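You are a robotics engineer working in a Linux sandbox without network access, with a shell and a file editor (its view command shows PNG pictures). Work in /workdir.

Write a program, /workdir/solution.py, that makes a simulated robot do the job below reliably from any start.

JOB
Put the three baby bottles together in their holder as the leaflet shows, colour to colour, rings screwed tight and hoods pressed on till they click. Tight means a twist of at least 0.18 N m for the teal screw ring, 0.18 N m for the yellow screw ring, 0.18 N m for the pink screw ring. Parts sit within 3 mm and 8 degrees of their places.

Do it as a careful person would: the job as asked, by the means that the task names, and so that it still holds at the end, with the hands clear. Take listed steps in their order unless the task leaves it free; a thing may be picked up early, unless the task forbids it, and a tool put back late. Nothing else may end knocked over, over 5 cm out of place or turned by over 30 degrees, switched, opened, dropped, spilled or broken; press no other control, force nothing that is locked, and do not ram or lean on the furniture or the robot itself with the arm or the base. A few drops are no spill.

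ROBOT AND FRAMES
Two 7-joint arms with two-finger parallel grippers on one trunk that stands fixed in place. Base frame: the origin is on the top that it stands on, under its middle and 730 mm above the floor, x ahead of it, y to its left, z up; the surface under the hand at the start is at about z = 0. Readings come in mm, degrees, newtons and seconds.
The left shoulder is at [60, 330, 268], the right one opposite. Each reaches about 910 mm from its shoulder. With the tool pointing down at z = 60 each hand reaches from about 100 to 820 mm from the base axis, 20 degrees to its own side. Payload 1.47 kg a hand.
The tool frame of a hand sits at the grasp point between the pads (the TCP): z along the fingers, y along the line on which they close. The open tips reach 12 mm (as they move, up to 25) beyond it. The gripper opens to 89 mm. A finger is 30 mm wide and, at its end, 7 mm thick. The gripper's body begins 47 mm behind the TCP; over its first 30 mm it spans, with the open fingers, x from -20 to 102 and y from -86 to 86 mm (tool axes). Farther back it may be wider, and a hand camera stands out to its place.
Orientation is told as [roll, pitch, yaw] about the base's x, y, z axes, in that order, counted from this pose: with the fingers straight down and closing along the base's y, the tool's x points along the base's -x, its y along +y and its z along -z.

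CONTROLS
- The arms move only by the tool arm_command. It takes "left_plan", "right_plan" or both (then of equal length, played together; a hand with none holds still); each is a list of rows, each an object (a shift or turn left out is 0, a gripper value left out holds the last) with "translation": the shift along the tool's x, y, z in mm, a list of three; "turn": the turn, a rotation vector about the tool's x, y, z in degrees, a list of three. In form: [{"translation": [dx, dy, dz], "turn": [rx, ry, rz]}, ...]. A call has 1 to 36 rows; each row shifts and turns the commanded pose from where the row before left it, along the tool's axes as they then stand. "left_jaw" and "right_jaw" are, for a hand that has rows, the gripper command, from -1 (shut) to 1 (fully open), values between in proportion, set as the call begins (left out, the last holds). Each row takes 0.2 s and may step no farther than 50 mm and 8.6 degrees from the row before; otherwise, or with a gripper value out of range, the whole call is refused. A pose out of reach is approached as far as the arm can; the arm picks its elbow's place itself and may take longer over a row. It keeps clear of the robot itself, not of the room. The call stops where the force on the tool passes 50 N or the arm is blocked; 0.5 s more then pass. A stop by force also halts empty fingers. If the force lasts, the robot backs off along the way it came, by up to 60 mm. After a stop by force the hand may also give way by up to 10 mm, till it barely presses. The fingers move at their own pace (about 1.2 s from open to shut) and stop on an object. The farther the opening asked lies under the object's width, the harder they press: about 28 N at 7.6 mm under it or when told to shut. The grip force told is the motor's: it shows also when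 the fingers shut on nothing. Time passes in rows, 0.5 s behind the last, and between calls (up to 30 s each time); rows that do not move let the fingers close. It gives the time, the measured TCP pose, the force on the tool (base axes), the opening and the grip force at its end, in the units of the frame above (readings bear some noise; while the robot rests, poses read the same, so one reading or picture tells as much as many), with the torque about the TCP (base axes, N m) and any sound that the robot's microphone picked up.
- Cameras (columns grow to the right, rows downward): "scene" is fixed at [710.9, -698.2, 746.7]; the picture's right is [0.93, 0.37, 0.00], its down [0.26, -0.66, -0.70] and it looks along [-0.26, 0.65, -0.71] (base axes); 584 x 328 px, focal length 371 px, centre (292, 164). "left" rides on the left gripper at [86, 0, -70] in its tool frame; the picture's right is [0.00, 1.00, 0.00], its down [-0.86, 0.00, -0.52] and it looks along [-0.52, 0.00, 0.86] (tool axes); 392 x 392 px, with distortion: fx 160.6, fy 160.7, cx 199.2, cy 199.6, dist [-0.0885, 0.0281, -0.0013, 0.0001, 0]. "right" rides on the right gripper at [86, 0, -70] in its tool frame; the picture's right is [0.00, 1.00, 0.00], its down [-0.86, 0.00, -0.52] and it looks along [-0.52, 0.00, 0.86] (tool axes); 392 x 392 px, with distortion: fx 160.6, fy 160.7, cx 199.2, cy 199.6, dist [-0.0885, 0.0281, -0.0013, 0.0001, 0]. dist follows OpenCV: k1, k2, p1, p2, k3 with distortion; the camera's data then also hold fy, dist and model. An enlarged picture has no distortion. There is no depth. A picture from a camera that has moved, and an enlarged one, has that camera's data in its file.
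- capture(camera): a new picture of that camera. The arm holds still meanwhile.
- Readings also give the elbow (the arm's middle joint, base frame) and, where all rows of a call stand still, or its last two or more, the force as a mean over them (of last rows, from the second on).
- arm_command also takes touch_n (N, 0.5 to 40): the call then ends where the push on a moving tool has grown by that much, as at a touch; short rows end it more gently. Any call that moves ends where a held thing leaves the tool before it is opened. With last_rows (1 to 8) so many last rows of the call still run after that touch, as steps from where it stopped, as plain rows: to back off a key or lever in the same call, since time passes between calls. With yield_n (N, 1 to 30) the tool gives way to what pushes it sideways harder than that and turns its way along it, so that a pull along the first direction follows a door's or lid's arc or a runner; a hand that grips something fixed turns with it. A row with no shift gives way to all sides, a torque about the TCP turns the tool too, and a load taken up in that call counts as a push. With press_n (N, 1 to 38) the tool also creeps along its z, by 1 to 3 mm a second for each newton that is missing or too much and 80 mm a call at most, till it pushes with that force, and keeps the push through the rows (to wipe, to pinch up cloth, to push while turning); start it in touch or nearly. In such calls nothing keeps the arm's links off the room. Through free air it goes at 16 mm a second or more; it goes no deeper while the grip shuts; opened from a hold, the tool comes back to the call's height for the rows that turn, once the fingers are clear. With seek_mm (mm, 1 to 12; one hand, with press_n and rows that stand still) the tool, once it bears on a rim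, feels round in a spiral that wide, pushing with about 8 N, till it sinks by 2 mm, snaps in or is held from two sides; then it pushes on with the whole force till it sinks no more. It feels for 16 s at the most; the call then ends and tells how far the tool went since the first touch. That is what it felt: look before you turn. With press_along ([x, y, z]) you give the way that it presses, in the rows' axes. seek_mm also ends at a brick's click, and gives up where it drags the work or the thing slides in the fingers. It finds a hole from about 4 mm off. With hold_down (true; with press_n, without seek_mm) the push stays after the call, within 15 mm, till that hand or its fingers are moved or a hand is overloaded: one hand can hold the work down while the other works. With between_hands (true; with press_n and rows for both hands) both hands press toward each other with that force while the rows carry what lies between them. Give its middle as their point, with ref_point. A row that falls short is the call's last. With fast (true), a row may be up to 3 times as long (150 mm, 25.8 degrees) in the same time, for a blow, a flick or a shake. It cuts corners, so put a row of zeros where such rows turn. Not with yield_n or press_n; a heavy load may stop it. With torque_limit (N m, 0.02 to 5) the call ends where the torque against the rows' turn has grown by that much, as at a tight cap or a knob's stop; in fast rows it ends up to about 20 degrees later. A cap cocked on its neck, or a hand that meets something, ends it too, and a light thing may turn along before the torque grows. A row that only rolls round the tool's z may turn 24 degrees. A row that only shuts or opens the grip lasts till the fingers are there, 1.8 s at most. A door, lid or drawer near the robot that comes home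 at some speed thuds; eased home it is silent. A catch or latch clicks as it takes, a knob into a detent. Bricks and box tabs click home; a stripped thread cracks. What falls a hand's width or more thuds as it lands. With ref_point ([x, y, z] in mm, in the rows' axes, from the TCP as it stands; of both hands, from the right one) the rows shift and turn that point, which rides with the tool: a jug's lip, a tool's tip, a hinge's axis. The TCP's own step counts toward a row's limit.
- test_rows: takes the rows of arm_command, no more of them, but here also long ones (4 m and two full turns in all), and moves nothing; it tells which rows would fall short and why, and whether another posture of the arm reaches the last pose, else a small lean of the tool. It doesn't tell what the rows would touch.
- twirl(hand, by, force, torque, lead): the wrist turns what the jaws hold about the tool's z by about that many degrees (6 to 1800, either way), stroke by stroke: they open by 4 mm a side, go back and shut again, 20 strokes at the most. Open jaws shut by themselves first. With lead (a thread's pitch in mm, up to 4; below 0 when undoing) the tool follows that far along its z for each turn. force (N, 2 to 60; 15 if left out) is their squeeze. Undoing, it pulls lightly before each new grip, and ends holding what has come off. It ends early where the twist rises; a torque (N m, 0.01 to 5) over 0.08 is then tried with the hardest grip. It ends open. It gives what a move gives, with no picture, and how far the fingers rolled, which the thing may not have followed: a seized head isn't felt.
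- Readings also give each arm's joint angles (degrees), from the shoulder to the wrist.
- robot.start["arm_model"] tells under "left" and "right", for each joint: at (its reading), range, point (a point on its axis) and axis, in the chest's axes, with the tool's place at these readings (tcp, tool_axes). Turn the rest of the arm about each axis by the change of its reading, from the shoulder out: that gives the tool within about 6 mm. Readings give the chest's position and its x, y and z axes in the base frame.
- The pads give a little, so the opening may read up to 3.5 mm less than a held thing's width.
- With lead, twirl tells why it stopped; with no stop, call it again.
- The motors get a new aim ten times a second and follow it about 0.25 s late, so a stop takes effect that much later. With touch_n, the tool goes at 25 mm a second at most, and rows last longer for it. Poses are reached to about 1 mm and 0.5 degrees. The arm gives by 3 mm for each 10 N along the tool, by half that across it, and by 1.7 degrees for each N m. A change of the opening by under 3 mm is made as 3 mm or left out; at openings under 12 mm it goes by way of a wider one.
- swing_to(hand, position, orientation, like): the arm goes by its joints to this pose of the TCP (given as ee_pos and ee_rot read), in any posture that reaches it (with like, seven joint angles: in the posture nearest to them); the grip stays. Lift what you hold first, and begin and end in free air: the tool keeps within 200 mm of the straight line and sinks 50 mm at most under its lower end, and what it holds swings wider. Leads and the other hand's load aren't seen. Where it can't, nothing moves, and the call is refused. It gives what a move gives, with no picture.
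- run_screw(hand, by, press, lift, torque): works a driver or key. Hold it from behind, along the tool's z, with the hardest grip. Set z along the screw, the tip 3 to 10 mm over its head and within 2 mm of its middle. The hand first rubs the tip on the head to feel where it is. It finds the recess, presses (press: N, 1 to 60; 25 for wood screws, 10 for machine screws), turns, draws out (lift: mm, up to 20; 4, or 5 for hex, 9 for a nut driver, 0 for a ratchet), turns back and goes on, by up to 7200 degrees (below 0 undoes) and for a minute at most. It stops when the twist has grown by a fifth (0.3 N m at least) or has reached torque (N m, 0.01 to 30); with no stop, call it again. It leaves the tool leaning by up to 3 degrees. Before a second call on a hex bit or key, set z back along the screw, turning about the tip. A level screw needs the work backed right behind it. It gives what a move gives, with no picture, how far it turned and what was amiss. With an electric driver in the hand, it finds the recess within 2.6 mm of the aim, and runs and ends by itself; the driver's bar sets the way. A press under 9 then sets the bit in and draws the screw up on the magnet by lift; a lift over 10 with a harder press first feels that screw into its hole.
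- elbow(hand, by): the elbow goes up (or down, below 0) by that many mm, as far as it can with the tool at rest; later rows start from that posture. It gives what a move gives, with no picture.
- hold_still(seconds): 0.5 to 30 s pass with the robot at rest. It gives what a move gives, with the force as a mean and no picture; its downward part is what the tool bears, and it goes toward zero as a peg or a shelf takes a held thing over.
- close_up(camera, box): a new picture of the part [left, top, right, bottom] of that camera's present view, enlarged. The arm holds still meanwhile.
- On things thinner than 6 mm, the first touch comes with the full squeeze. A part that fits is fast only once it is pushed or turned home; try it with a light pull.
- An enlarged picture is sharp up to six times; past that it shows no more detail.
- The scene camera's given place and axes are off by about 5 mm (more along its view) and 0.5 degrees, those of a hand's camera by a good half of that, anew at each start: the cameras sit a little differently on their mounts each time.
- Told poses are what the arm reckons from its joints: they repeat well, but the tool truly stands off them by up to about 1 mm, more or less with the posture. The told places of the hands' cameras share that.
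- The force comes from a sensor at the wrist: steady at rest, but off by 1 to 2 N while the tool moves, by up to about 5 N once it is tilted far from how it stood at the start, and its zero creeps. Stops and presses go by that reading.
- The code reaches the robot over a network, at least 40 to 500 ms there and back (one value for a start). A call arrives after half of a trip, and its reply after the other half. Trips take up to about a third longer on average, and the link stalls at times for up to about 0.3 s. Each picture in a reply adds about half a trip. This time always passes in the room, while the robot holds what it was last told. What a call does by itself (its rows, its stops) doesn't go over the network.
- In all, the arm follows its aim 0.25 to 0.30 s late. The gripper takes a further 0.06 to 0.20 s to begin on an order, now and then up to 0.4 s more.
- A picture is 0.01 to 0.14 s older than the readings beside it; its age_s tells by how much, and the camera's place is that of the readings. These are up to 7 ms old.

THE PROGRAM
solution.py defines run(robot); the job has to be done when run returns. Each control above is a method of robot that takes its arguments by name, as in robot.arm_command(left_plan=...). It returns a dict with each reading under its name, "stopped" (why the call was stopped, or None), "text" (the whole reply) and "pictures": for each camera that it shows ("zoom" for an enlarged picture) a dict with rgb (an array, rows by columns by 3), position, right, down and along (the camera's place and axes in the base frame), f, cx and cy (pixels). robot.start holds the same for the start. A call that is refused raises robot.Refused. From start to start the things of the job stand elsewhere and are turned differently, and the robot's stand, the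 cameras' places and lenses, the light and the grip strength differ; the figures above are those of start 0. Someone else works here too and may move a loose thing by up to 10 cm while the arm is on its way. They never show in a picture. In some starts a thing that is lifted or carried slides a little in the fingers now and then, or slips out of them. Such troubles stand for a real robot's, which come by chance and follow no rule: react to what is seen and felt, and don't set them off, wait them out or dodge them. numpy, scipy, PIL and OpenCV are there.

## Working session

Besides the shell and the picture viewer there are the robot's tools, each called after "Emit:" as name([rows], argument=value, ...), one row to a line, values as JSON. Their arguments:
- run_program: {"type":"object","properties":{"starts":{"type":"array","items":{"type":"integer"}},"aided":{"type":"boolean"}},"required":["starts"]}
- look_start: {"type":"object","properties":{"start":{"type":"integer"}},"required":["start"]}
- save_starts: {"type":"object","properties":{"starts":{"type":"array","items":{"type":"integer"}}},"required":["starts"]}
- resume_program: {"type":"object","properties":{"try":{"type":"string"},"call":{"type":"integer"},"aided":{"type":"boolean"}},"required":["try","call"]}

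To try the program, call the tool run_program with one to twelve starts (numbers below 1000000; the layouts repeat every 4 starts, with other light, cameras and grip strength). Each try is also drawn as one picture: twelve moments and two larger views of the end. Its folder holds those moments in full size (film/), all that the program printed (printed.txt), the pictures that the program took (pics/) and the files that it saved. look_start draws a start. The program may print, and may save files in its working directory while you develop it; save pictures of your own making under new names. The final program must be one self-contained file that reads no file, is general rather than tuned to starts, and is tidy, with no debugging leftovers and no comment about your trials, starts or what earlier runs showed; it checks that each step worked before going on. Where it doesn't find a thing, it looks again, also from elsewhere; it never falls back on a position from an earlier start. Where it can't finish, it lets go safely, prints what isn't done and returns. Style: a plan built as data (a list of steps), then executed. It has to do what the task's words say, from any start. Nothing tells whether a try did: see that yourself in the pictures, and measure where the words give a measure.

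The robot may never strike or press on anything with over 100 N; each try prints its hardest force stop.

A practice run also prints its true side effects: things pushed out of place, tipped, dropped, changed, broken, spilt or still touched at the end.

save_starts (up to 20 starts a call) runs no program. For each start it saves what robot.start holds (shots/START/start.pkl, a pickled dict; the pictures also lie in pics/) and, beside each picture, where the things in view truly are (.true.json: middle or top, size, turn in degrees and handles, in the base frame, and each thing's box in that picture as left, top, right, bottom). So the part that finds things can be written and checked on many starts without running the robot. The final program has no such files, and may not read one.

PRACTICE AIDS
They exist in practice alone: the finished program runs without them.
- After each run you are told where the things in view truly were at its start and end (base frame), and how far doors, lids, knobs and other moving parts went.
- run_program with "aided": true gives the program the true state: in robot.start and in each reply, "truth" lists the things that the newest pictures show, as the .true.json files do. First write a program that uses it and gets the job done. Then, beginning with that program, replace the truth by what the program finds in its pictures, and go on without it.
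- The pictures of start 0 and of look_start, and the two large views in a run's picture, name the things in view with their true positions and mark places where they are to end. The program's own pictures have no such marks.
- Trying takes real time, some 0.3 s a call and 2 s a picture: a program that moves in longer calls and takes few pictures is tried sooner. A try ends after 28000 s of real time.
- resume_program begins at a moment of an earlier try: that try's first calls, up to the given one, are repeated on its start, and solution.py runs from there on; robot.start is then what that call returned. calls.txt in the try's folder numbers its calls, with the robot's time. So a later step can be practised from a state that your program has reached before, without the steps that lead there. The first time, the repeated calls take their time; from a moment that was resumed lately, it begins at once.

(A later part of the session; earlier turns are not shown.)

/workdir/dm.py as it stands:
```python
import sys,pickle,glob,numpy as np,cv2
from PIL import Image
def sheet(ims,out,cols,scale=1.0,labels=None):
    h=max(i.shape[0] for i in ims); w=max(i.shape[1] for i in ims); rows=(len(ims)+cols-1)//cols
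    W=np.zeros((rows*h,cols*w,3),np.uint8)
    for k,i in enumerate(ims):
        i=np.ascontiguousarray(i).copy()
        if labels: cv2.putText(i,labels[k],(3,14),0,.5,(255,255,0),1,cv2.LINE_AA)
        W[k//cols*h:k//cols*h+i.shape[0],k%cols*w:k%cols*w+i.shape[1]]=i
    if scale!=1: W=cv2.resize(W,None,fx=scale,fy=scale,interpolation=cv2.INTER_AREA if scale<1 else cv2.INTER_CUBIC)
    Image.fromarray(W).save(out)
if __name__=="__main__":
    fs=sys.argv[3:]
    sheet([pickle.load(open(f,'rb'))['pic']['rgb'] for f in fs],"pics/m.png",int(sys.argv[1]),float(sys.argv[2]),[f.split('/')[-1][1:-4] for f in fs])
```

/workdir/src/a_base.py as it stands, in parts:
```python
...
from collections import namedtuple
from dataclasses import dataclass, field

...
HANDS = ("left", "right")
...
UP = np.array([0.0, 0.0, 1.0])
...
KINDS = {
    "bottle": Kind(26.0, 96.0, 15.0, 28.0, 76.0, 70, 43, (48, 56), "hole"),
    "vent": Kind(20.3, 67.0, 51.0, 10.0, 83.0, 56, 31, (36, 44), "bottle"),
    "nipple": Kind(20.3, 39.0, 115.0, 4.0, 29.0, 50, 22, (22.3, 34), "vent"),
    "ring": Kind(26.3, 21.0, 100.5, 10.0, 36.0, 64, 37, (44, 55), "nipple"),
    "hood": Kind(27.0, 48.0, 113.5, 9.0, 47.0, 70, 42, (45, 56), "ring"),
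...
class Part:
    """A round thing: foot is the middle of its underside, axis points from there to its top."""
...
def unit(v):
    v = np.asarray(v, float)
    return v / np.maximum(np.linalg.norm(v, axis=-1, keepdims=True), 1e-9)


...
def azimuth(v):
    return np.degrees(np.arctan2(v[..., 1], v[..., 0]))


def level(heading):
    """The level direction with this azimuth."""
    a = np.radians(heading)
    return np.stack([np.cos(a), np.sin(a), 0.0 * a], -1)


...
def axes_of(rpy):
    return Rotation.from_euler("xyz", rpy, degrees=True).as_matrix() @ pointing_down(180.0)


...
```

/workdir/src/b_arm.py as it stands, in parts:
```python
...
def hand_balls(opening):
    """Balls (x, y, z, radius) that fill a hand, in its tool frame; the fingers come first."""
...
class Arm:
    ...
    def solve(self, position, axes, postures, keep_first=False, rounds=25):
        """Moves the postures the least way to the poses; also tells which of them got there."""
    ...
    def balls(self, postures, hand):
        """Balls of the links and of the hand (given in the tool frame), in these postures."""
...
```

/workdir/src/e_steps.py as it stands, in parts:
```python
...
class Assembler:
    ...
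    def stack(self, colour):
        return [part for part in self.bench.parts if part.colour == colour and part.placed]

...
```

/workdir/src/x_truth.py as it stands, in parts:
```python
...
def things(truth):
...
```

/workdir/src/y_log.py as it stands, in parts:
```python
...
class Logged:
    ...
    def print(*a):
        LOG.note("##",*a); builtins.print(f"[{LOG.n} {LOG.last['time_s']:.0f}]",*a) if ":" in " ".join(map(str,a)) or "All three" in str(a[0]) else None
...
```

View /workdir/pics/m.png

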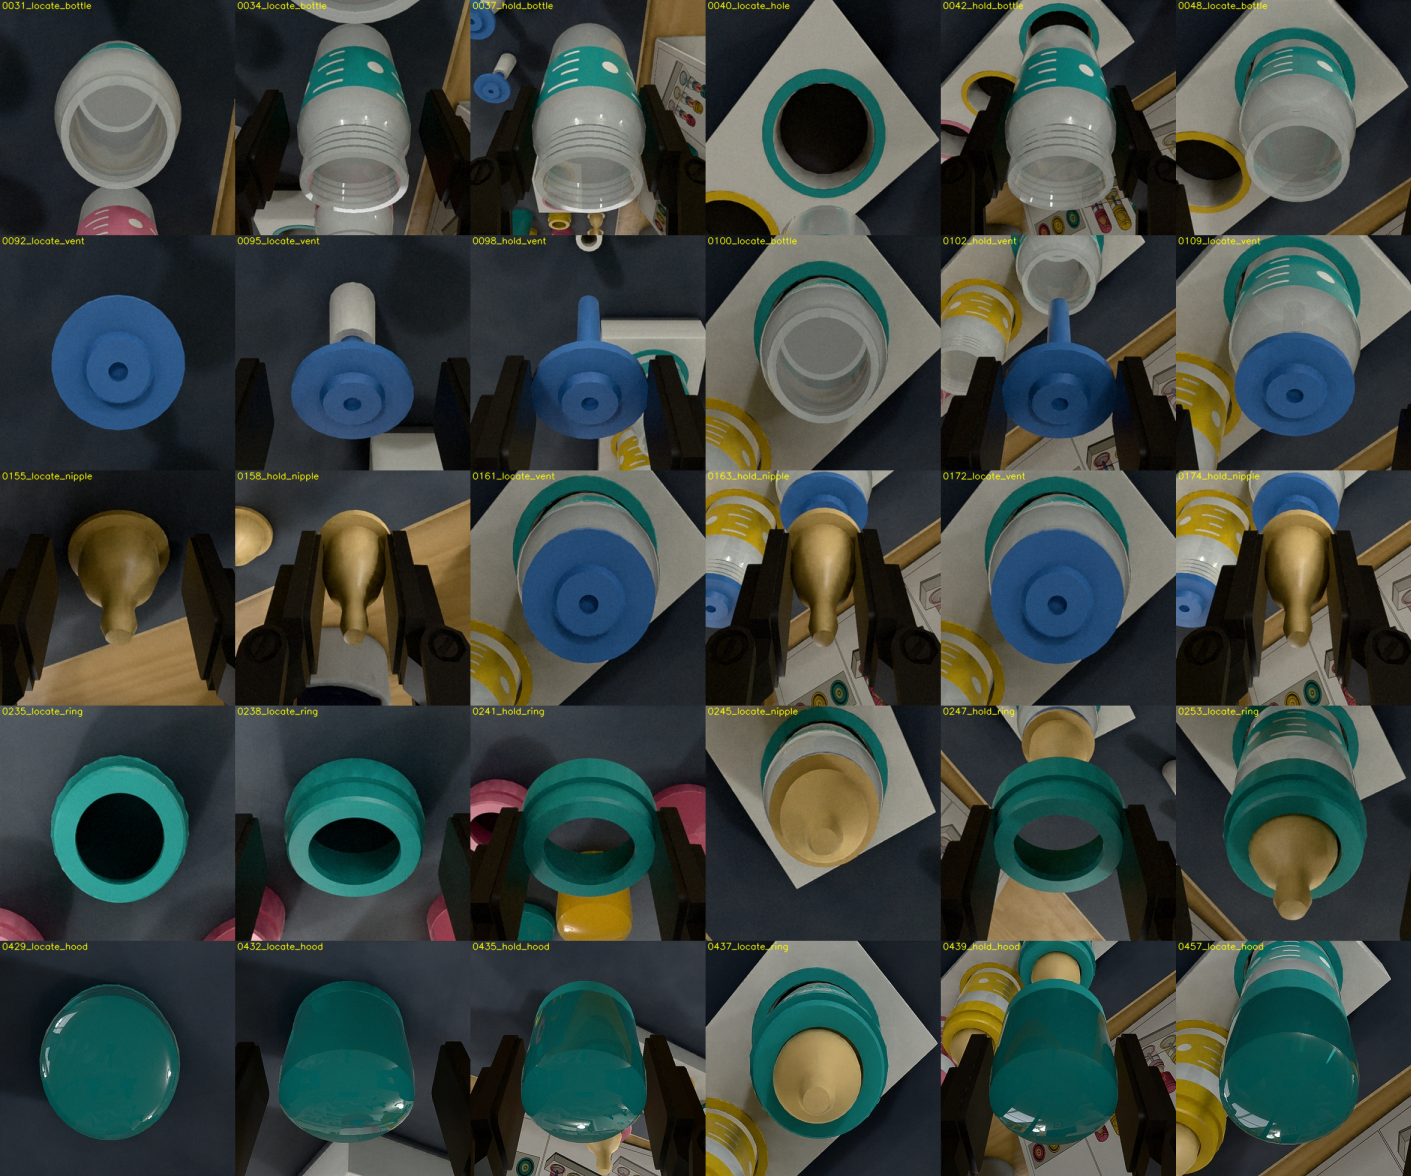

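```bash
cd /workdir && cat > src/d_view.py <<'E'
# ---------------------------------------------------------------- what things look like

# Half sections of the round things, from the underside round the outside to the top and down
# inside: radius, height, the hue of the face that follows, and whether the corner shows as a line.
SECTIONS = {
    "hole": [(44, -34, None, 0), (44, 0, "white", 0), (33, 0, "own", 1), (27.5, 0, "other", 1),
             (27.5, -28, "other", 0), (0, -28, None, 0), (0, -34, None, 0)],
    "bottle": [(0, 0, "white", 0), (24, 0, "white", 0), (26, 3, "white", 0), (26, 36, "own", 1),
               (26, 71.5, "white", 1), (25.6, 76, "white", 0), (23.5, 81, "white", 0), (19, 85, "white", 0),
               (20.2, 87, "white", 0), (20.2, 96, "white", 1), (17, 96, "white", 1), (17, 4, "white", 0),
               (0, 4, None, 0)],
    "vent": [(0, 0, "own", 0), (5, 0, "own", 0), (5, 52, "own", 0), (13, 52, "own", 0), (16.3, 60, "own", 0),
             (20.3, 60, "own", 0), (20.3, 64, "own", 1), (9.5, 64, "own", 0), (9.5, 67, "own", 0),
             (2.8, 67, None, 1), (2.8, 60, None, 0), (0, 60, None, 0)],
    "nipple": [(0, 14, "own", 0), (12, 0, "own", 0), (20.3, 0, "own", 0), (20.3, 3, "own", 0), (15.4, 3, "own", 0),
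               (15.4, 12, "own", 0), (12.3, 20, "own", 0), (6.5, 25, "own", 0), (5, 30, "own", 0),
               (5.6, 35, "own", 0), (4, 39, "own", 0), (0, 39, None, 0)],
    "ring": [(21, 0, "own", 1), (26.3, 0, "own", 0), (26.3, 12, "own", 1), (23.5, 12, "own", 0), (23.5, 21, "own", 1),
             (16.5, 21, None, 1), (16.5, 18, None, 0), (21, 18, None, 0)],
    "hood": [(24, 0, "own", 1), (27, 0, "own", 0), (27, 8, "own", 0), (26.3, 8, "own", 0), (25.3, 40, "own", 0),
             (23, 45, "own", 0), (15, 47.5, "own", 0), (0, 48, None, 0), (0, 46, "own", 0), (24, 40, "own", 0)],
}
SECTION_CELL = 0.25

# Points on a thing, in its own frame: its edges with their directions; patches of its faces with
# their hues and their sizes as seen; and points that show just outside its outline.
Sketch = namedtuple("Sketch", "edges tangents patches hues sizes halo")


def frame_of(part):
    """Axes of a part: the third is its own axis."""
    across = unit(np.cross(part.axis, [0.31, 0.95, 0.02]))
    return np.stack([across, np.cross(part.axis, across), part.axis], 1)


@cache
def section_mask(kind):
    mask = np.zeros((600, 200), np.uint8)
    corners = np.array([corner[:2] for corner in SECTIONS[kind]], float) + [0, 40]
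    cv2.fillPoly(mask, [np.round(corners / SECTION_CELL).astype(np.int32)], 1)
    return cv2.erode(mask, np.ones((3, 3))) > 0


def behind_part(kind, points, eye):
    """Which points (in a part's frame) the part hides from the eye."""
    rays, mask = unit(eye - points), section_mask(kind)
    nearest = (([0, 0, KINDS[kind].height / 2] - points) * rays).sum(1)
    steps = np.maximum(nearest - 55, 0.8)[:, None] + np.arange(0, 110, 1.3)
    passed = points[:, None] + steps[..., None] * rays[:, None]
    rows = np.clip((passed[..., 2] + 40) / SECTION_CELL + 0.5, 0, 599).astype(int)
    columns = np.clip(np.hypot(passed[..., 0], passed[..., 1]) / SECTION_CELL + 0.5, 0, 199).astype(int)
    return mask[rows, columns].any(1)


def behind_balls(balls, points, eye):
    lengths = np.linalg.norm(points - eye, axis=1)
    offsets = balls[:, :3] - eye
    along = np.clip(unit(points - eye) @ offsets.T, 0, None)
    misses = (offsets ** 2).sum(1) - along ** 2
    return ((misses < balls[:, 3] ** 2) & (along > 0) & (along < lengths[:, None] + 0.5 * balls[:, 3])).any(1)


def sketch_of(kind, eye, spacing):
    """What the eye (in the part's frame) sees of a part that stands alone."""
    section = SECTIONS[kind]
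    corners = np.array([corner[:2] for corner in section], float)
    sides = np.roll(corners, -1, 0) - corners
    normals = unit(sides[:, ::-1] * [1, -1])
    bearing, away = azimuth(eye), max(np.hypot(eye[0], eye[1]), 1e-6)

    def around(flat, angles):
        return flat[..., :1] * level(angles) + flat[..., 1:] * UP

    def facing(k, angles):
        return ((eye - around(corners[k], angles)) * around(normals[k], angles)).sum(-1)

    def circle(radius, step):
        count = int(2 * np.pi * radius / step) + 5
        return bearing + (np.arange(count) + 0.5) * 360 / count

    edges, tangents, outline, patches, hues, sizes = [], [], [], [], [], []
    for k, (radius, _, hue, lined) in enumerate(section):
        angles = circle(radius, spacing)
        before, after = facing(k - 1, angles) > 0, facing(k, angles) > 0
        shown = ((before != after) | (before & bool(lined))) & (radius > 0) & bool(hue or lined)
        edges.append(around(corners[k], angles[shown]))
        tangents.append(level(angles[shown] + 90))
        outline.append((before != after)[shown])
        if hue is None:
            continue
        length = np.linalg.norm(sides[k])
        grazing = (normals[k] @ (corners[k] - [0, eye[2]])) / (normals[k, 0] * away + 1e-9)
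        count = round(length / spacing)
        for sign in (1, -1) if abs(grazing) < 1 and count else ():
            angle = np.full(count, bearing + sign * np.degrees(np.arccos(grazing)))
            edges.append(around(corners[k] + np.outer((np.arange(count) + 0.5) / count, sides[k]), angle))
            tangents.append(around(sides[k] / length, angle))
            outline.append(np.ones(count, bool))
        count = int(length / 7) + 1
        for share in (np.arange(count) + 0.5) / count:
            middle = corners[k] + share * sides[k]
            angles = circle(middle[0], 8.0)
            size = facing(k, angles) / np.linalg.norm(eye) * length / count * 2 * np.pi * middle[0] / len(angles)
            patches.append(around(middle, angles[size > 3]))
            sizes.append(size[size > 3])
            hues += [hue] * len(sizes[-1])
    edges, tangents, outline, patches, sizes = map(np.concatenate, (edges, tangents, outline, patches, sizes))
    seen, lit = ~behind_part(kind, edges, eye), ~behind_part(kind, patches, eye)
    rim = edges[seen & outline]
    aside = 4 * unit(np.cross(tangents[seen & outline], eye - rim))
    halo = np.vstack([rim + aside, rim - aside])
    halo = halo[~behind_part(kind, halo - 50 * unit(eye - halo), eye)]
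    return Sketch(edges[seen], tangents[seen], patches[lit], np.array(hues)[lit], sizes[lit], halo)


# ---------------------------------------------------------------- cameras

class View:
    """A picture with the camera that took it; axes has the camera's right, down and along as columns."""

    def __init__(self, picture, position=None, axes=None):
        self.rgb = picture["rgb"]
        self.position = np.array(picture["position"], float) if position is None else position
        self.axes = camera_axes(picture) if axes is None else axes
        self.focal = np.array([picture["f"], picture.get("fy", picture["f"])])
        self.centre = np.array([picture["cx"], picture["cy"]])
        self.distortion = np.array(picture.get("dist", np.zeros(5)), float)
        self.size = np.array(self.rgb.shape[1::-1])

    def project(self, points):
        """Pixel coordinates of points; those far off the camera's axis land outside the picture."""
        local = (points - self.position) @ self.axes
        flat = local[..., :2] / np.maximum(local[..., 2:], 0.3 * np.linalg.norm(local[..., :2], axis=-1, keepdims=True) + 1e-6)
        k1, k2, p1, p2, k3 = self.distortion
        square = (flat ** 2).sum(-1, keepdims=True)
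        bent = flat * (1 + square * (k1 + square * (k2 + square * k3)) + 2 * flat @ [[p2], [p1]]) + square * [p2, p1]
        return self.centre + self.focal * bent


def camera_axes(picture):
    return Rotation.from_matrix(np.array([picture[name] for name in ("right", "down", "along")], float).T).as_matrix()
E
sed -i 's/^from dataclasses import dataclass, field/from dataclasses import dataclass, field\nfrom functools import cache/' src/a_base.py
cat > vis.py <<'E'
import pickle,glob,os,sys,time
from dm import sheet
for _f in os.environ.get("SRC","a_base b_arm c_motion d_view").split(): exec(compile(open(f'/workdir/src/{_f}.py').read(),_f,'exec'))
exec(open('/workdir/src/x_truth.py').read().split("class Eyes")[0])
RUNS=['022_start1','022_start2']+[f'025_start{k}' for k in range(4,12)]
def load(f): return pickle.load(open(f,'rb'))
def files(run,pat): return sorted(glob.glob(f'/workdir/runs/{run}/d*_{pat}.pkl'))
def draw(view,parts,scale=2,patches=False):
    im=cv2.resize(view.rgb,None,fx=scale,fy=scale,interpolation=cv2.INTER_CUBIC)
    for p in parts:
        F=frame_of(p); s=sketch_of(p.kind,(view.position-p.foot)@F,1.5)
        for pts,col in ((s.edges,(255,0,0)),)+(((s.patches,(0,255,0)),(s.halo,(0,255,255))) if patches else ()):
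            for q in view.project(pts@F.T+p.foot)*scale-.5: cv2.circle(im,(int(q[0]*16),int(q[1]*16)),12,col,-1,cv2.LINE_AA,4)
    return im
E
python3 - <<'E'
from vis import *
print(sys.version)
ims=[]
for n in ('0034','0040','0095','0155','0238','0432'):
    d=load(glob.glob(f'runs/025_start6/d{n}*')[0]); v=View(d['pic'])
    t=time.time(); ims.append(draw(v,[Part(d['kind'],None,d['guess'])],1,True)); print(time.time()-t,{k:x for k,x in d['pic'].items() if k in('f','cx','cy')})
sheet(ims,'pics/m.png',3)
E
```

```text
3.13.15 (main, Aug  5 2026, 12:25:43) [GCC 15.3.0]
0.012228012084960938 {'f': 382.8, 'cx': 197.7, 'cy': 92.9}
0.008623123168945312 {'f': 493.7, 'cx': 199.5, 'cy': 412.7}
0.006641387939453125 {'f': 601.2, 'cx': 195.3, 'cy': 127.2}
0.00597381591796875 {'f': 524.9, 'cx': 198.6, 'cy': 40.7}
0.007729291915893555 {'f': 559.8, 'cx': 195.0, 'cy': 102.5}
0.008752822875976562 {'f': 473.5, 'cx': 200.2, 'cy': 95.4}
```

View /workdir/pics/m.png

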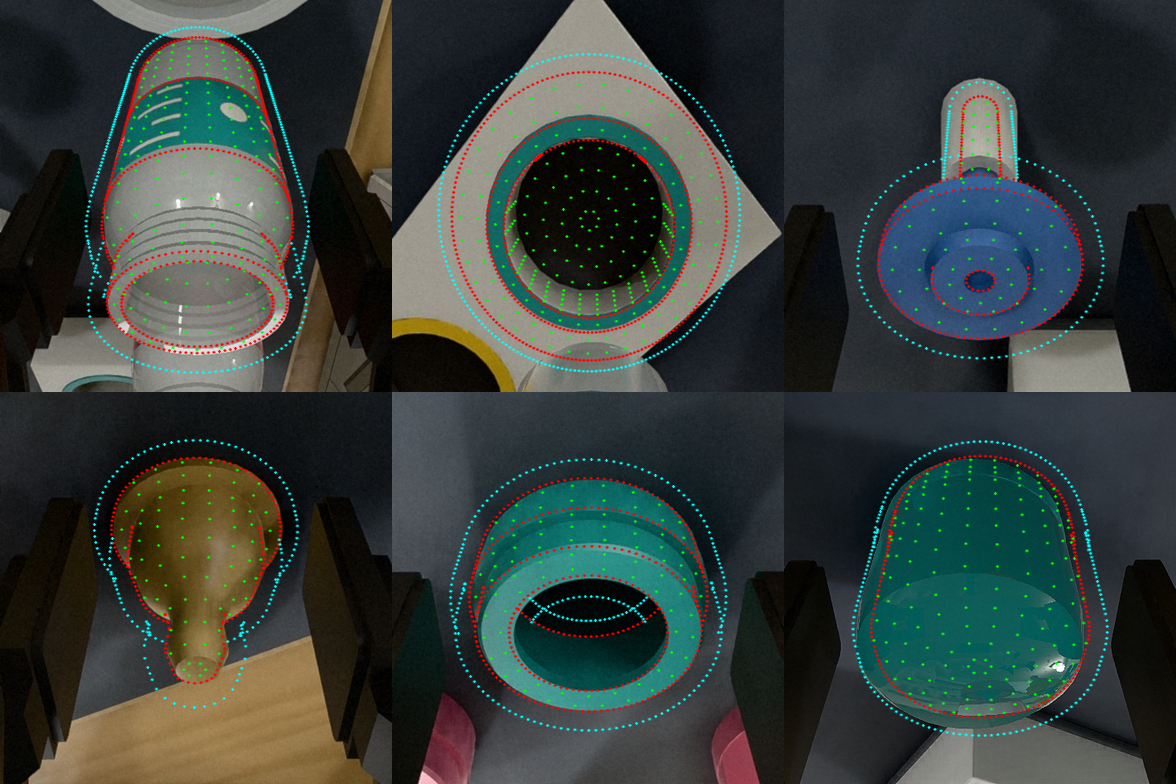

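```bash
cd /workdir && ls src && python3 - <<'E'
from vis import *
# holder movement and truth precision across the runs
for r in RUNS:
    seen=[]
    for f in files(r,'*')[::6]:
        for t in load(f)['truth'] or []:
            if t['name']=='bottle holder' and (t['centre'],t['yaw']) not in seen: seen.append((t['centre'],t['yaw']))
    print(r,seen)
d=load(files('025_start6','calib')[0]); print(d['pic'].keys(), d['reading'].keys())
ims=[load(f)['pic']['rgb'] for r in ('025_start6','025_start9') for f in files(r,'calib')]
sheet(ims,'pics/m.png',6,0.55)
E
```

```text
a_base.py
b_arm.py
c_motion.py
d_view.py
e_steps.py
x_truth.py
y_log.py
z_exp.py
022_start1 [([431.0, 17.0, 26.0], 91.0)]
022_start2 [([404.0, -66.0, 26.0], 135.0), ([405.0, -66.0, 26.0], 135.0)]
025_start4 [([439.0, -38.0, 26.0], 90.0), ([439.0, -37.0, 26.0], 90.0)]
025_start5 [([431.0, 17.0, 26.0], 91.0)]
025_start6 [([404.0, -66.0, 26.0], 135.0), ([405.0, -66.0, 26.0], 135.0)]
025_start7 [([443.0, 129.0, 26.0], 89.0)]
025_start8 [([439.0, -38.0, 26.0], 90.0)]
025_start9 [([431.0, 17.0, 26.0], 91.0), ([432.0, 18.0, 26.0], 91.0), ([432.0, 17.0, 26.0], 91.0)]
025_start10 [([404.0, -66.0, 26.0], 135.0), ([405.0, -66.0, 26.0], 135.0)]
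025_start11 [([443.0, 129.0, 26.0], 89.0)]
dict_keys(['position', 'right', 'down', 'along', 'f', 'cx', 'cy', 'age_s', 'rgb']) dict_keys(['stopped', 'time_s', 'left_ee_pos', 'left_ee_rot', 'left_wrist_force', 'left_moment', 'left_grip_width', 'left_grasp_force', 'left_joint angles', 'left_elbow', 'right_ee_pos', 'right_ee_rot', 'right_wrist_force', 'right_moment', 'right_grip_width', 'right_grasp_force', 'right_joint angles', 'right_elbow', 'chest position', 'chest axes'])
```

View /workdir/pics/m.png

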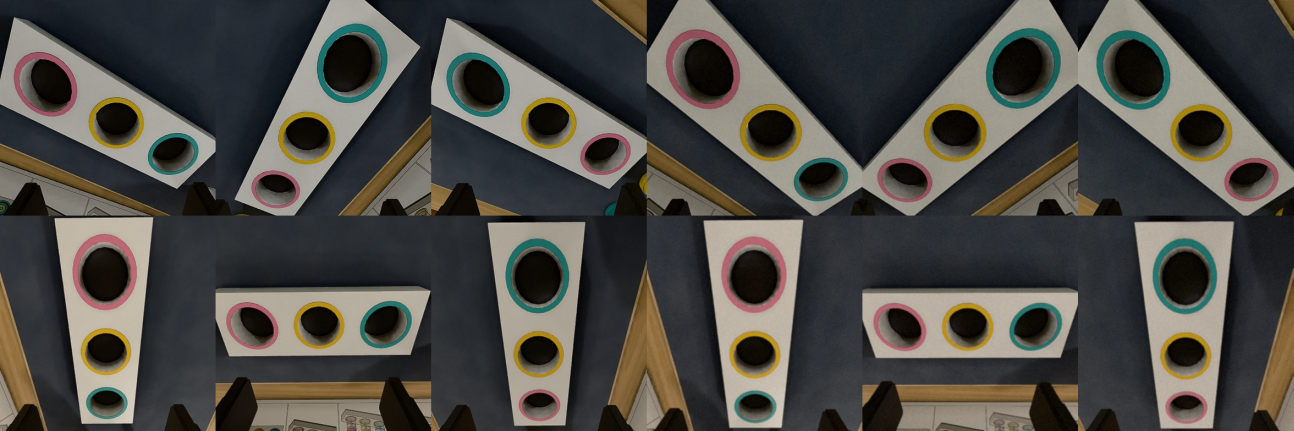

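```bash
cd /workdir && python3 - <<'E'
s=open('src/d_view.py').read()
s=s.replace('''"hole": [(44, -34, None, 0), (44, 0, "white", 0),''','''"hole": [(44, -34, None, None), (44, 0, "white", None),''')
s=s.replace('''& (radius > 0) & bool(hue or lined)''','''& (radius > 0) & (lined is not None)''')
a=s.index('# ---------------------------------------------------------------- cameras')
s=s[:a]+'''# ---------------------------------------------------------------- cameras

class View:
    """A picture with the camera that took it; axes has the camera's right, down and along as columns."""

    def __init__(self, picture):
        self.rgb = picture["rgb"]
        self.smooth = cv2.GaussianBlur(self.rgb.astype(np.float32), (0, 0), 0.8)
        self.position = np.array(picture["position"], float)
        self.axes = Rotation.from_matrix(np.transpose([picture[name] for name in ("right", "down", "along")])).as_matrix()
        self.focal = np.array([picture["f"], picture.get("fy", picture["f"])])
        self.centre = np.array([picture["cx"], picture["cy"]])
        self.distortion = np.array(picture.get("dist", np.zeros(5)), float)
        self.size = np.array(self.rgb.shape[1::-1])
        self.balls, self.others = np.zeros((0, 4)), []

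    def corrected(self, error):
        """The same picture, with the camera shifted and turned in its own axes."""
        view = copy(self)
        view.position = self.position + self.axes @ error[:3]
        view.axes = self.axes @ Rotation.from_rotvec(error[3:], degrees=True).as_matrix()
        return view

    def project(self, points):
        """Pixel coordinates of points; those far off the camera's axis land outside the picture."""
        local = (points - self.position) @ self.axes
        depth = np.maximum(local[..., 2:], 0.3 * np.hypot(local[..., :1], local[..., 1:2]) + 1e-6)
        flat = local[..., :2] / depth
        if self.distortion.any():
            k1, k2, p1, p2, k3 = self.distortion
            square = (flat ** 2).sum(-1, keepdims=True)
            flat = flat * (1 + square * (k1 + square * (k2 + square * k3)) + 2 * flat @ [[p2], [p1]]) + square * [p2, p1]
        return self.centre + self.focal * flat

    def scale(self, points):
        """Pixels to a millimetre at these points."""
        return self.focal[0] / np.maximum((points - self.position) @ self.axes[:, 2], 20.0)

    def contains(self, pixels):
        return ((pixels > 1) & (pixels < self.size - 1)).all(-1)

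    def shows(self, points, part=None):
        """Which points are in the picture, hidden neither by the robot nor by another part."""
        shown = self.contains(self.project(points)) & ~behind_balls(self.balls, points, self.position)
        for other in self.others:
            middle = np.r_[other.foot + other.axis * KINDS[other.kind].height / 2, 56.0]
            near = shown & behind_balls(middle[None], points, self.position)
            if other is not part and near.any():
                frame = frame_of(other)
                shown[near] = ~behind_part(other.kind, (points[near] - other.foot) @ frame, (self.position - other.foot) @ frame)
        return shown

    @staticmethod
    def sample(image, pixels):
        flat = (pixels.reshape(-1, pixels.shape[-2], 2) - 0.5).astype(np.float32)
        values = cv2.remap(image, flat, None, cv2.INTER_LINEAR, borderMode=cv2.BORDER_REPLICATE)
        return values.reshape(pixels.shape[:-1] + image.shape[2:])

    def edges_across(self, pixels, normals, reach):
        """Edges on lines across these pixels: their distances in pixels, and their strengths from 0 to 1."""
        steps = np.arange(-np.ceil(reach) - 2, np.ceil(reach) + 3)
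        along = normals[:, None, ::-1] * [1, -1]
        lines = pixels[:, None] + steps[:, None] * normals[:, None]
        colours = sum(self.sample(self.smooth, lines + shift * along) for shift in (-1.2, 0, 1.2)) / 3
        slope = np.linalg.norm(colours[:, 2:] - colours[:, :-2], axis=2)
        slope /= np.linalg.norm(colours[:, 1:-1], axis=2) + 80
        before, here, after = slope[:, :-2], slope[:, 1:-1], slope[:, 2:]
        peak = (here > before) & (here >= after)
        between = np.where(peak, (before - after) / np.minimum(2 * (before - 2 * here + after), -1e-9), 0)
        return steps[2:-2] + between, peak * here ** 2 / (here ** 2 + EDGE_CONTRAST ** 2)


# ---------------------------------------------------------------- fitting models to edges

EDGE_CONTRAST = 0.07

# Edge points and their directions in a body's frame, and a function that gives, for any value
# of the unknowns, the view, and the body's origin and axes.
Outline = namedtuple("Outline", "points tangents placing")


def outline_of(part, placing, unknowns):
    view, foot, frame = placing(unknowns)
    sketch = sketch_of(part.kind, (view.position - foot) @ frame, 2.0)
    shown = view.shows(foot + sketch.edges @ frame.T, part)
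    return Outline(sketch.edges[shown], sketch.tangents[shown], placing)


def align(outlines_at, spread, reaches):
    """Finds the unknowns that lay the outlines on edges of the pictures.

    They start at zero and are believed to lie within spread of it. Each round looks for edges
    within one of the reaches (mm). Also gives the share of the outlines that has found an edge.
    """
    spread, unknowns, support = np.array(spread, float), np.zeros(len(spread)), 0.0
    for reach in reaches:
        groups = []
        for points, tangents, placing in outlines_at(unknowns):
            def pixels_at(values, shift=0.0):
                view, origin, axes = placing(values)
                return view.project(origin + (points + shift) @ axes.T)
            if len(points):
                view, origin, axes = placing(unknowns)
                pixels, scale = pixels_at(unknowns), view.scale(origin + points @ axes.T)[:, None]
                normals = unit((pixels_at(unknowns, 0.1 * tangents) - pixels)[:, ::-1] * [1, -1])
                effect = np.stack([((pixels_at(unknowns + 0.01 * step) - pixels) * normals).sum(1) * 100
                                   for step in np.eye(len(spread))], 1)
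                distances, strengths = view.edges_across(pixels, normals, 1.5 * reach * np.median(scale) + 1)
                groups.append((effect / scale, distances / scale, strengths, 0.7 / scale))
        if not groups:
            return unknowns, 0.0
        change = np.zeros(len(spread))
        for width in reach * np.array([0.6, 0.6, 0.45, 0.45, 0.35, 0.35, 0.25, 0.25, 0.25]):
            matrix, vector, found = np.diag(spread ** -2), -unknowns / spread ** 2, []
            for effect, distances, strengths, finest in groups:
                widths = np.maximum(width, finest)
                shares = strengths * np.exp(-0.5 * ((distances - (effect @ change)[:, None]) / widths) ** 2)
                total = shares.sum(1)
                weights = total / (total + 0.25) / (widths[:, 0] ** 2 + 1.0)
                matrix += (effect.T * weights) @ effect
                vector += (effect.T * weights) @ ((shares * distances).sum(1) / (total + 1e-9))
                found.append(shares.max(1))
            change = np.linalg.solve(matrix, vector)
        unknowns, support = unknowns + change, np.concatenate(found).mean()
    return unknowns, support
'''
open('src/d_view.py','w').write(s)
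E
sed -i 's/^from dataclasses import dataclass, field/from copy import copy\nfrom dataclasses import dataclass, field/' src/a_base.py
cat >> vis.py <<'E'
def view_of(d,err=None):
    v=View(d['pic'])
    if err is not None: v=v.corrected(err)
    if 'hand' in d:
        h=d['hand']; R=d['reading']; p,A=np.array(R[h+'_ee_pos']),axes_of(R[h+'_ee_rot'])
        b=hand_balls(R[h+'_grip_width'])[:20]; v.balls=np.c_[b[:,:3]@A.T+p,b[:,3]]; v.tool=(p,A)
    return v
def calibrate(run,hand,verbose=False):
    D=[d for d in map(load,files(run,'calib')) if d['hand']==hand]; V=[view_of(d) for d in D]
    holes=[Part('hole',c,f) for k,c,f,_ in things(D[0]['truth']) if k=='hole']
    def placing(v,i):
        return lambda x:(v.corrected(x[:6]),holes[i].foot+np.r_[x[6+2*i:8+2*i],0],np.eye(3))
    x,sup=align(lambda x:[outline_of(holes[i],placing(v,i),x) for v in V for i in range(3)],[2.5]*3+[.3]*3+[5]*6,[6,3,1.5,1])
    feet=np.array([h.foot[:2] for h in holes])+x[6:].reshape(3,2)
    if verbose: print(run,hand[0],x[:6].round(2),'holes',feet.round(1).tolist(),np.linalg.norm(np.diff(feet,axis=0),axis=1).round(2),round(sup,2))
    return x[:6]
E
python3 - <<'E'
from vis import *
np.set_printoptions(suppress=True,linewidth=200)
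t=time.time()
C={(r,h):calibrate(r,h,True) for r in RUNS for h in HANDS}
pickle.dump(C,open('calib.pkl','wb')); print(time.time()-t)
E
```

```text
022_start1 l [-1.07 -1.12  0.08 -0.08  0.02  0.03] holes [[432.6, -70.0], [432.2, 17.0], [431.7, 104.0]] [87.01 87.05] 0.72
022_start1 r [-0.46  1.6  -7.61 -0.16 -0.05 -0.03] holes [[432.4, -70.1], [431.8, 17.0], [431.1, 104.1]] [87.06 87.13] 0.74
022_start2 l [-0.37  3.26  1.04 -0.26  0.12  0.07] holes [[466.4, -126.4], [404.8, -64.4], [343.3, -2.3]] [87.41 87.38] 0.67
022_start2 r [-3.91  3.35 -3.15 -0.09 -0.2  -0.02] holes [[466.0, -126.9], [404.2, -65.4], [342.5, -3.9]] [87.17 87.1 ] 0.7
025_start4 l [-0.16 -0.44 -1.33  0.16 -0.06 -0.05] holes [[438.9, -124.8], [439.7, -37.8], [440.5, 49.2]] [86.99 86.98] 0.76
025_start4 r [-0.27 -1.23  1.17  0.2  -0.15 -0.06] holes [[438.2, -125.0], [439.2, -38.0], [440.3, 48.9]] [86.99 86.92] 0.76
025_start5 l [-3.87  2.64 -3.93 -0.13  0.13  0.23] holes [[431.6, -70.7], [430.8, 17.1], [429.9, 104.6]] [87.76 87.52] 0.63
025_start5 r [ 2.69 -3.15 -5.62 -0.37 -0.07 -0.13] holes [[431.5, -70.4], [430.9, 17.0], [430.3, 104.5]] [87.46 87.41] 0.7
025_start6 l [1.46 0.77 0.23 0.32 0.27 0.12] holes [[465.3, -127.1], [403.9, -65.4], [342.6, -3.6]] [87.04 87.02] 0.72
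025_start6 r [-0.8  -0.07 -1.52  0.04  0.07  0.06] holes [[466.3, -127.0], [404.7, -65.4], [343.2, -3.8]] [87.08 87.08] 0.7
025_start7 l [ 3.51 -2.58 -5.59 -0.27 -0.03 -0.08] holes [[442.0, 41.2], [444.0, 128.9], [445.8, 216.4]] [87.71 87.5 ] 0.62
025_start7 r [-1.54 -3.57 -6.7  -0.13  0.1   0.09] holes [[441.7, 41.4], [443.2, 128.7], [444.7, 216.1]] [87.36 87.34] 0.7
025_start8 l [ 0.77  0.73 -7.58 -0.14  0.03 -0.01] holes [[437.9, -124.5], [439.0, -37.3], [440.0, 49.8]] [87.13 87.1 ] 0.75
025_start8 r [ -1.39   1.92 -11.    -0.19  -0.16  -0.04] holes [[438.5, -124.9], [439.1, -37.5], [439.7, 50.0]] [87.47 87.47] 0.69
025_start9 l [ 2.91  1.39 -3.   -0.3   0.04 -0.06] holes [[431.4, -69.1], [430.8, 18.0], [430.2, 105.2]] [87.13 87.16] 0.72
025_start9 r [ 2.54 -0.43 -0.05  0.05 -0.06 -0.12] holes [[431.5, -70.0], [431.3, 17.6], [431.0, 105.0]] [87.6  87.39] 0.65
025_start10 l [-0.26 -0.85 -1.38 -0.39  0.26  0.13] holes [[466.4, -127.5], [404.9, -66.0], [343.4, -4.5]] [86.91 86.97] 0.7
025_start10 r [ 1.17  1.19  1.93  0.11 -0.04 -0.04] holes [[465.8, -128.0], [404.4, -66.5], [343.0, -5.0]] [86.87 86.9 ] 0.74
025_start11 l [ 1.68  2.54 -5.45 -0.1  -0.16 -0.14] holes [[442.1, 42.6], [443.3, 129.8], [444.5, 217.0]] [87.26 87.13] 0.69
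025_start11 r [-1.88  1.88  0.68 -0.12 -0.25 -0.08] holes [[441.8, 42.3], [443.1, 129.6], [444.3, 216.8]] [87.28 87.22] 0.71
3.801288604736328
```

```bash
cd /workdir && cat > fit1.py <<'E'
from vis import *
np.set_printoptions(suppress=True,linewidth=200)
# joint fit over all runs of rim radii/height with a fixed spacing
def cal(run,hand,spacing,radii=False):
    D=[d for d in map(load,files(run,'calib')) if d['hand']==hand]; V=[view_of(d) for d in D]
    T=[f for k,c,f,_ in things(D[0]['truth']) if k=='hole']; mid=T[1]; head=azimuth(T[2]-T[0])
    def outl(x):
        out=[]
        for v in V:
            for i in range(3):
                def placing(x,v=v,i=i): return v.corrected(x[:6]),mid+np.r_[x[6:8],0]+(i-1)*spacing*level(head+x[8]),np.eye(3)
                o=outline_of(Part('hole',None,mid),placing,x); r=np.hypot(*o.points[:,:2].T)
                for j,m in enumerate((r>30,r<30)):
                    def pl(x,j=j,placing=placing):
                        a,b,c=placing(x); return a,b,c*(1+x[9+j]/(33,27.5)[j])
                    out.append(Outline(o.points[m],o.tangents[m],pl))
        return out
    x,sup=align(outl,[2.5]*3+[.3]*3+[5,5,3,1,1],[6,3,1.5,1])
    return np.r_[x,sup]
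X=np.array([cal(r,h,86) for r in RUNS for h in HANDS]); print(X.round(2)); print(X.mean(0).round(2),X.std(0).round(2))
E
python3 fit1.py | tail -8; python3 - <<'E'
from vis import *
C=load('calib.pkl'); ims=[]
for r,n in (('025_start6','0040'),('025_start6','0062'),('025_start8','*locate_hole')):
    d=load(sorted(glob.glob(f'runs/{r}/d{n}*'))[0]); ims.append(cv2.resize(d['pic']['rgb'][90:350,70:330],None,fx=1.8,fy=1.8,interpolation=cv2.INTER_CUBIC))
sheet(ims,'pics/m.png',3)
E
```

```text
 [-1.3   1.39 -7.18 -0.19 -0.18 -0.05  0.12  0.54 -0.38 -0.47 -0.7   0.7 ]
 [ 1.6   0.54 -2.76  0.19 -0.13 -0.12 -0.04  1.11 -0.61 -3.54  1.92  0.42]
 [ 2.59 -0.98  3.67  0.04 -0.09 -0.12  0.23  0.53 -0.84 -0.5  -0.71  0.65]
 [-0.17 -1.32  0.92 -0.44  0.24  0.12  0.87 -0.02  0.01 -0.26 -0.48  0.73]
 [ 1.16  0.32  4.24  0.03 -0.03 -0.05  0.46 -0.56 -0.05 -5.98 -0.48  0.79]
 [ 1.73  2.01 -2.4  -0.12 -0.18 -0.15  0.29  0.79  0.24 -0.37 -0.61  0.71]
 [-1.94  2.07  0.17  0.71  0.05  0.08  0.14  0.38  0.04 -3.63  1.81  0.4 ]]
[ 0.36 -0.27 -0.4   0.   -0.05 -0.04  0.38  0.32 -0.29 -1.46  0.01  0.65] [1.47 1.8  3.07 0.26 0.16 0.1  0.41 0.51 0.33 1.75 1.06 0.15]
```

View /workdir/pics/m.png

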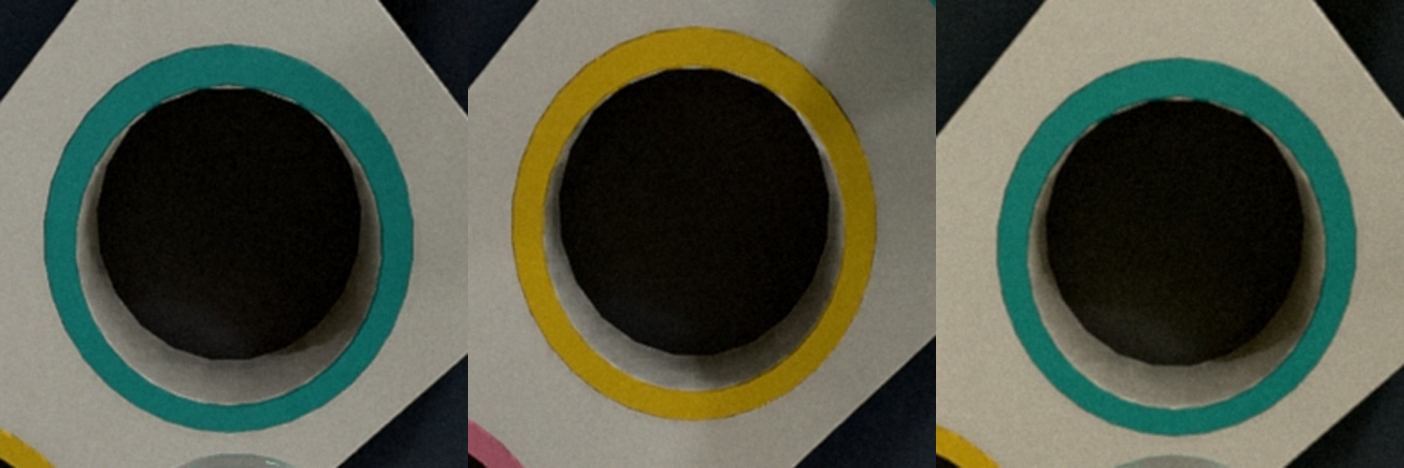

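```bash
cd /workdir && sed -i 's/(33, 0, "own", 1), (27.5, 0, "other", 1),/(32.6, 0, "own", 1), (27, 0, "other", 1),/; s/(27.5, -28, "other", 0)/(27, -28, "other", 0)/' src/d_view.py && cat >> vis.py <<'E'
def calibrate(run,hand,verbose=False):
    D=[d for d in map(load,files(run,'calib')) if d['hand']==hand]; V=[view_of(d) for d in D]
    T=[f for k,c,f,_ in things(D[0]['truth']) if k=='hole']; mid=T[1]; head=azimuth(T[2]-T[0])
    def placing(v,i):
        return lambda x:(v.corrected(x[:6]),mid+np.r_[x[6:8],0]+(i-1)*86*level(head+x[8]),np.eye(3))
    x,sup=align(lambda x:[outline_of(Part('hole',None,mid),placing(v,i),x) for v in V for i in range(3)],[2.]*3+[.25]*3+[5,5,3],[8,4,2,1])
    if verbose: print(run,hand[0],x.round(2),round(sup,2))
    return x[:6]
def truth_parts(d):
    return [Part(k,c,f,placed=k=='hole' or f[2]>12) for k,c,f,t in things(d['truth']) if t['tilt']<8]
def target(d):
    P=truth_parts(d); C=[p for p in P if p.kind==d['kind'] and p.colour in (d['colour'],None)]
    if not C: return None,P
    p=min(C,key=lambda p:np.linalg.norm(p.foot-d['guess']))
    return (p if np.linalg.norm(p.foot-d['guess'])<15 else None),P
def near(P,p): return [q for q in P if np.linalg.norm(q.foot-p.foot)<200]
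def fit_part(v,p,spread=(3,3,.01),reaches=(3,1.5,.8)):
    F=frame_of(p); pl=lambda x:(v,p.foot+x,F)
    x,s=align(lambda x:[outline_of(p,pl,x)],spread,reaches); return p.foot+x,s
E
python3 - <<'E'
from vis import *
np.set_printoptions(suppress=True,linewidth=200)
C={(r,h):calibrate(r,h,True) for r in RUNS for h in HANDS}
pickle.dump(C,open('calib.pkl','wb')); X=np.array(list(C.values())); print(X.mean(0).round(2),X.std(0).round(2))
E
```

```text
022_start1 l [-1.03 -1.49  2.72 -0.09  0.01  0.04  1.16 -0.03 -0.7 ] 0.73
022_start1 r [-0.47  1.21 -4.75 -0.16 -0.05 -0.02  0.81 -0.01 -0.58] 0.75
022_start2 l [-0.34  2.69  4.29 -0.28  0.11  0.07  0.82  1.6  -0.26] 0.68
022_start2 r [-3.85  2.81 -0.28 -0.11 -0.21 -0.02  0.26  0.61  0.09] 0.72
025_start4 l [-0.18 -0.71  1.26  0.17 -0.05 -0.03  0.7   0.23 -0.53] 0.78
025_start4 r [-0.26 -1.62  3.67  0.19 -0.15 -0.06  0.23 -0.04 -0.7 ] 0.77
025_start5 l [-3.6   2.25 -0.18 -0.1   0.09  0.19 -0.22  0.   -0.43] 0.62
025_start5 r [ 2.62 -3.35 -2.18 -0.32 -0.07 -0.12 -0.13  0.02 -0.62] 0.71
025_start6 l [ 1.4   0.36  2.87  0.31  0.28  0.12 -0.07  0.61 -0.2 ] 0.75
025_start6 r [-0.81 -0.51  1.23  0.02  0.07  0.06  0.73  0.58 -0.04] 0.72
025_start7 l [ 3.44 -2.75 -1.89 -0.22 -0.02 -0.09  0.92 -0.17 -0.25] 0.61
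025_start7 r [-1.46 -3.81 -3.4  -0.1   0.08  0.09  0.21 -0.29  0.01] 0.71
025_start8 l [ 0.7   0.39 -4.67 -0.13  0.04  0.01 -0.02  0.65 -0.7 ] 0.78
025_start8 r [-1.37  1.55 -7.4  -0.16 -0.16 -0.04  0.12  0.53 -0.39] 0.69
025_start9 l [ 2.84  1.01 -0.11 -0.29  0.05 -0.05 -0.2   1.01 -0.59] 0.74
025_start9 r [ 2.53 -0.77  3.39  0.07 -0.07 -0.12  0.22  0.51 -0.84] 0.66
025_start10 l [-0.06 -1.2   1.11 -0.4   0.22  0.11  0.87 -0.03  0.01] 0.72
025_start10 r [ 1.03  0.81  4.32  0.1  -0.01 -0.03  0.43 -0.52 -0.05] 0.76
025_start11 l [ 1.64  2.03 -2.44 -0.11 -0.16 -0.14  0.29  0.79  0.23] 0.7
025_start11 r [-1.89  1.45  3.69 -0.12 -0.24 -0.08  0.06  0.55  0.17] 0.72
[ 0.04  0.02  0.06 -0.09 -0.01 -0.01] [1.96 1.91 3.32 0.18 0.13 0.09]
```

```bash
cd /workdir && python3 - <<'E'
s=open('src/d_view.py').read()
s=s.replace('''(26.3, 8, "own", 0), (25.3, 40, "own", 0),
             (23, 45, "own", 0), (15, 47.5, "own", 0), (0, 48, None, 0),''','''(26.7, 8, "own", 0), (26.5, 38, "own", 0),
             (26, 43, "own", 0), (23.5, 46.5, "own", 0), (15, 48, "own", 0), (0, 48, None, 0),''')
open('src/d_view.py','w').write(s)
E
cat > fit2.py <<'E'
from vis import *
np.set_printoptions(suppress=True,linewidth=200)
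C=load('calib.pkl'); kind=sys.argv[1]
data=[]
for r in RUNS:
    for f in files(r,'locate_'+kind):
        d=load(f); p,P=target(d)
        if p is None or p.foot[2]>12 and kind in('ring','hood'): continue
        v=view_of(d,C[r,d['hand']]); v.others=near(P,p)
        p.foot[2]=KINDS[kind].seat if p.foot[2]>12 else 9
        data.append((v,p))
data=data[::2]+data[1::6]
base=np.array([c[:2] for c in SECTIONS[kind]],float); n=len(base); cur=base.copy()
for it,reach in enumerate((2,1.5,1,.8,.6,.6)):
    H=np.eye(2*n)*2.; g=-(cur-base).ravel()*2.; cnt=np.zeros(n); sups=[]
    for v,p in data:
        p.foot,sup=fit_part(v,p,reaches=(2,1) if it==0 else (1,)); sups.append(sup); F=frame_of(p)
        o=outline_of(p,lambda x:(v,p.foot,F),None); W=p.foot+o.points@F.T
        px=v.project(W); sc=v.scale(W)[:,None]; N=unit((v.project(W+.1*o.tangents@F.T)-px)[:,::-1]*[1,-1])
        eff=lambda d:((v.project(W+.01*d)-px)*N).sum(1)*100/sc[:,0]
        rh=np.c_[np.hypot(*o.points[:,:2].T),o.points[:,2]]; S=np.roll(cur,-1,0)-cur
        t=np.clip(((rh[:,None]-cur)*S).sum(2)/(S**2).sum(1),0,1); k=np.linalg.norm(rh[:,None]-cur-t[...,None]*S,axis=2).argmin(1); t=t[np.arange(len(k)),k]
        er,eh=eff(unit(o.points*[1,1,0])@F.T),eff(UP); J=np.zeros((len(k),n,2)); I=np.arange(len(k))
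        J[I,k]+=np.c_[er,eh]*(1-t)[:,None]; J[I,(k+1)%n]+=np.c_[er,eh]*t[:,None]; J=J.reshape(len(k),-1)
        X=np.c_[eff(np.array([1.,0,0])),eff(np.array([0,1.,0]))]
        dist,st=v.edges_across(px,N,1.5*reach*np.median(sc)+1); dist/=sc; sh=st*np.exp(-.5*(dist/(.5*reach))**2); tot=sh.sum(1); w=tot/(tot+.25); res=(sh*dist).sum(1)/(tot+1e-9)
        J-=X@np.linalg.solve((X.T*w)@X,(X.T*w)@J); H+=(J.T*w)@J*.05; g+=(J.T*w)@res*.05
        np.add.at(cnt,np.where(t<.5,k,(k+1)%n),w)
    step=np.linalg.solve(H,g).reshape(n,2); step[base[:,0]==0,0]=0; cur+=step
    SECTIONS[kind]=[(*c,*o[2:]) for c,o in zip(cur.tolist(),SECTIONS[kind])]; section_mask.cache_clear()
print(kind,len(data),'support',np.mean(sups).round(2))
print([(round(a,1),round(b,1),int(c/len(data))) for (a,b),c in zip(cur.tolist(),cnt)])
from PIL import Image
Image.fromarray(np.hstack([draw(v,[p],1) for v,p in [data[i] for i in (0,len(data)//3,-2,-1)]])).save(f'pics/fit_{kind}.png')
E
for k in bottle vent nipple ring hood; do python3 fit2.py $k & [ $k = vent -o $k = ring ] && wait; done; wait; python3 -c "
from PIL import Image; import numpy as np
Image.fromarray(np.vstack([np.array(Image.open(f'pics/fit_{k}.png')) for k in ('bottle','nipple','ring','hood')])).resize((1330,1330),Image.LANCZOS).save('pics/m.png')"
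```

```text
vent 83 support 0.71
[(0.0, 0.0, 0), (4.9, -0.0, 0), (4.9, 52.0, 0), (13.0, 52.0, 0), (16.3, 60.0, 0), (20.1, 59.9, 18), (20.2, 64.0, 52), (9.2, 64.0, 2), (9.5, 67.0, 15), (2.8, 67.0, 10), (2.8, 60.0, 0), (0.0, 60.0, 0)]
bottle 80 support 0.62
[(0.0, 0.0, 0), (24.0, 0.0, 0), (25.7, 3.7, 17), (26.3, 36.4, 46), (26.2, 69.9, 45), (25.1, 75.8, 10), (23.1, 80.8, 2), (18.8, 85.1, 0), (20.0, 87.1, 7), (20.1, 95.7, 46), (17.0, 95.7, 43), (17.0, 4.0, 0), (0.0, 4.0, 0)]
ring 30 support 0.73
[(21.1, 0.0, 10), (26.2, 0.1, 22), (26.2, 12.3, 56), (23.7, 12.0, 6), (23.8, 20.3, 58), (15.8, 21.0, 41), (16.1, 17.9, 18), (21.0, 18.0, 0)]
nipple 73 support 0.72
[(0.0, 14.0, 0), (12.0, 0.0, 0), (20.2, 0.1, 18), (20.3, 3.1, 30), (15.4, 3.0, 3), (15.4, 12.1, 20), (12.1, 19.8, 4), (6.3, 25.0, 1), (5.1, 30.0, 2), (5.7, 34.9, 6), (4.0, 39.0, 3), (0.0, 39.0, 0)]
hood 28 support 0.81
[(24.0, 0.0, 0), (26.7, 0.1, 18), (26.8, 8.0, 10), (26.7, 8.0, 9), (26.2, 37.9, 22), (25.3, 43.0, 31), (23.0, 45.9, 4), (15.0, 48.0, 0), (0.0, 48.0, 0), (0.0, 46.0, 0), (24.0, 40.0, 0)]
```

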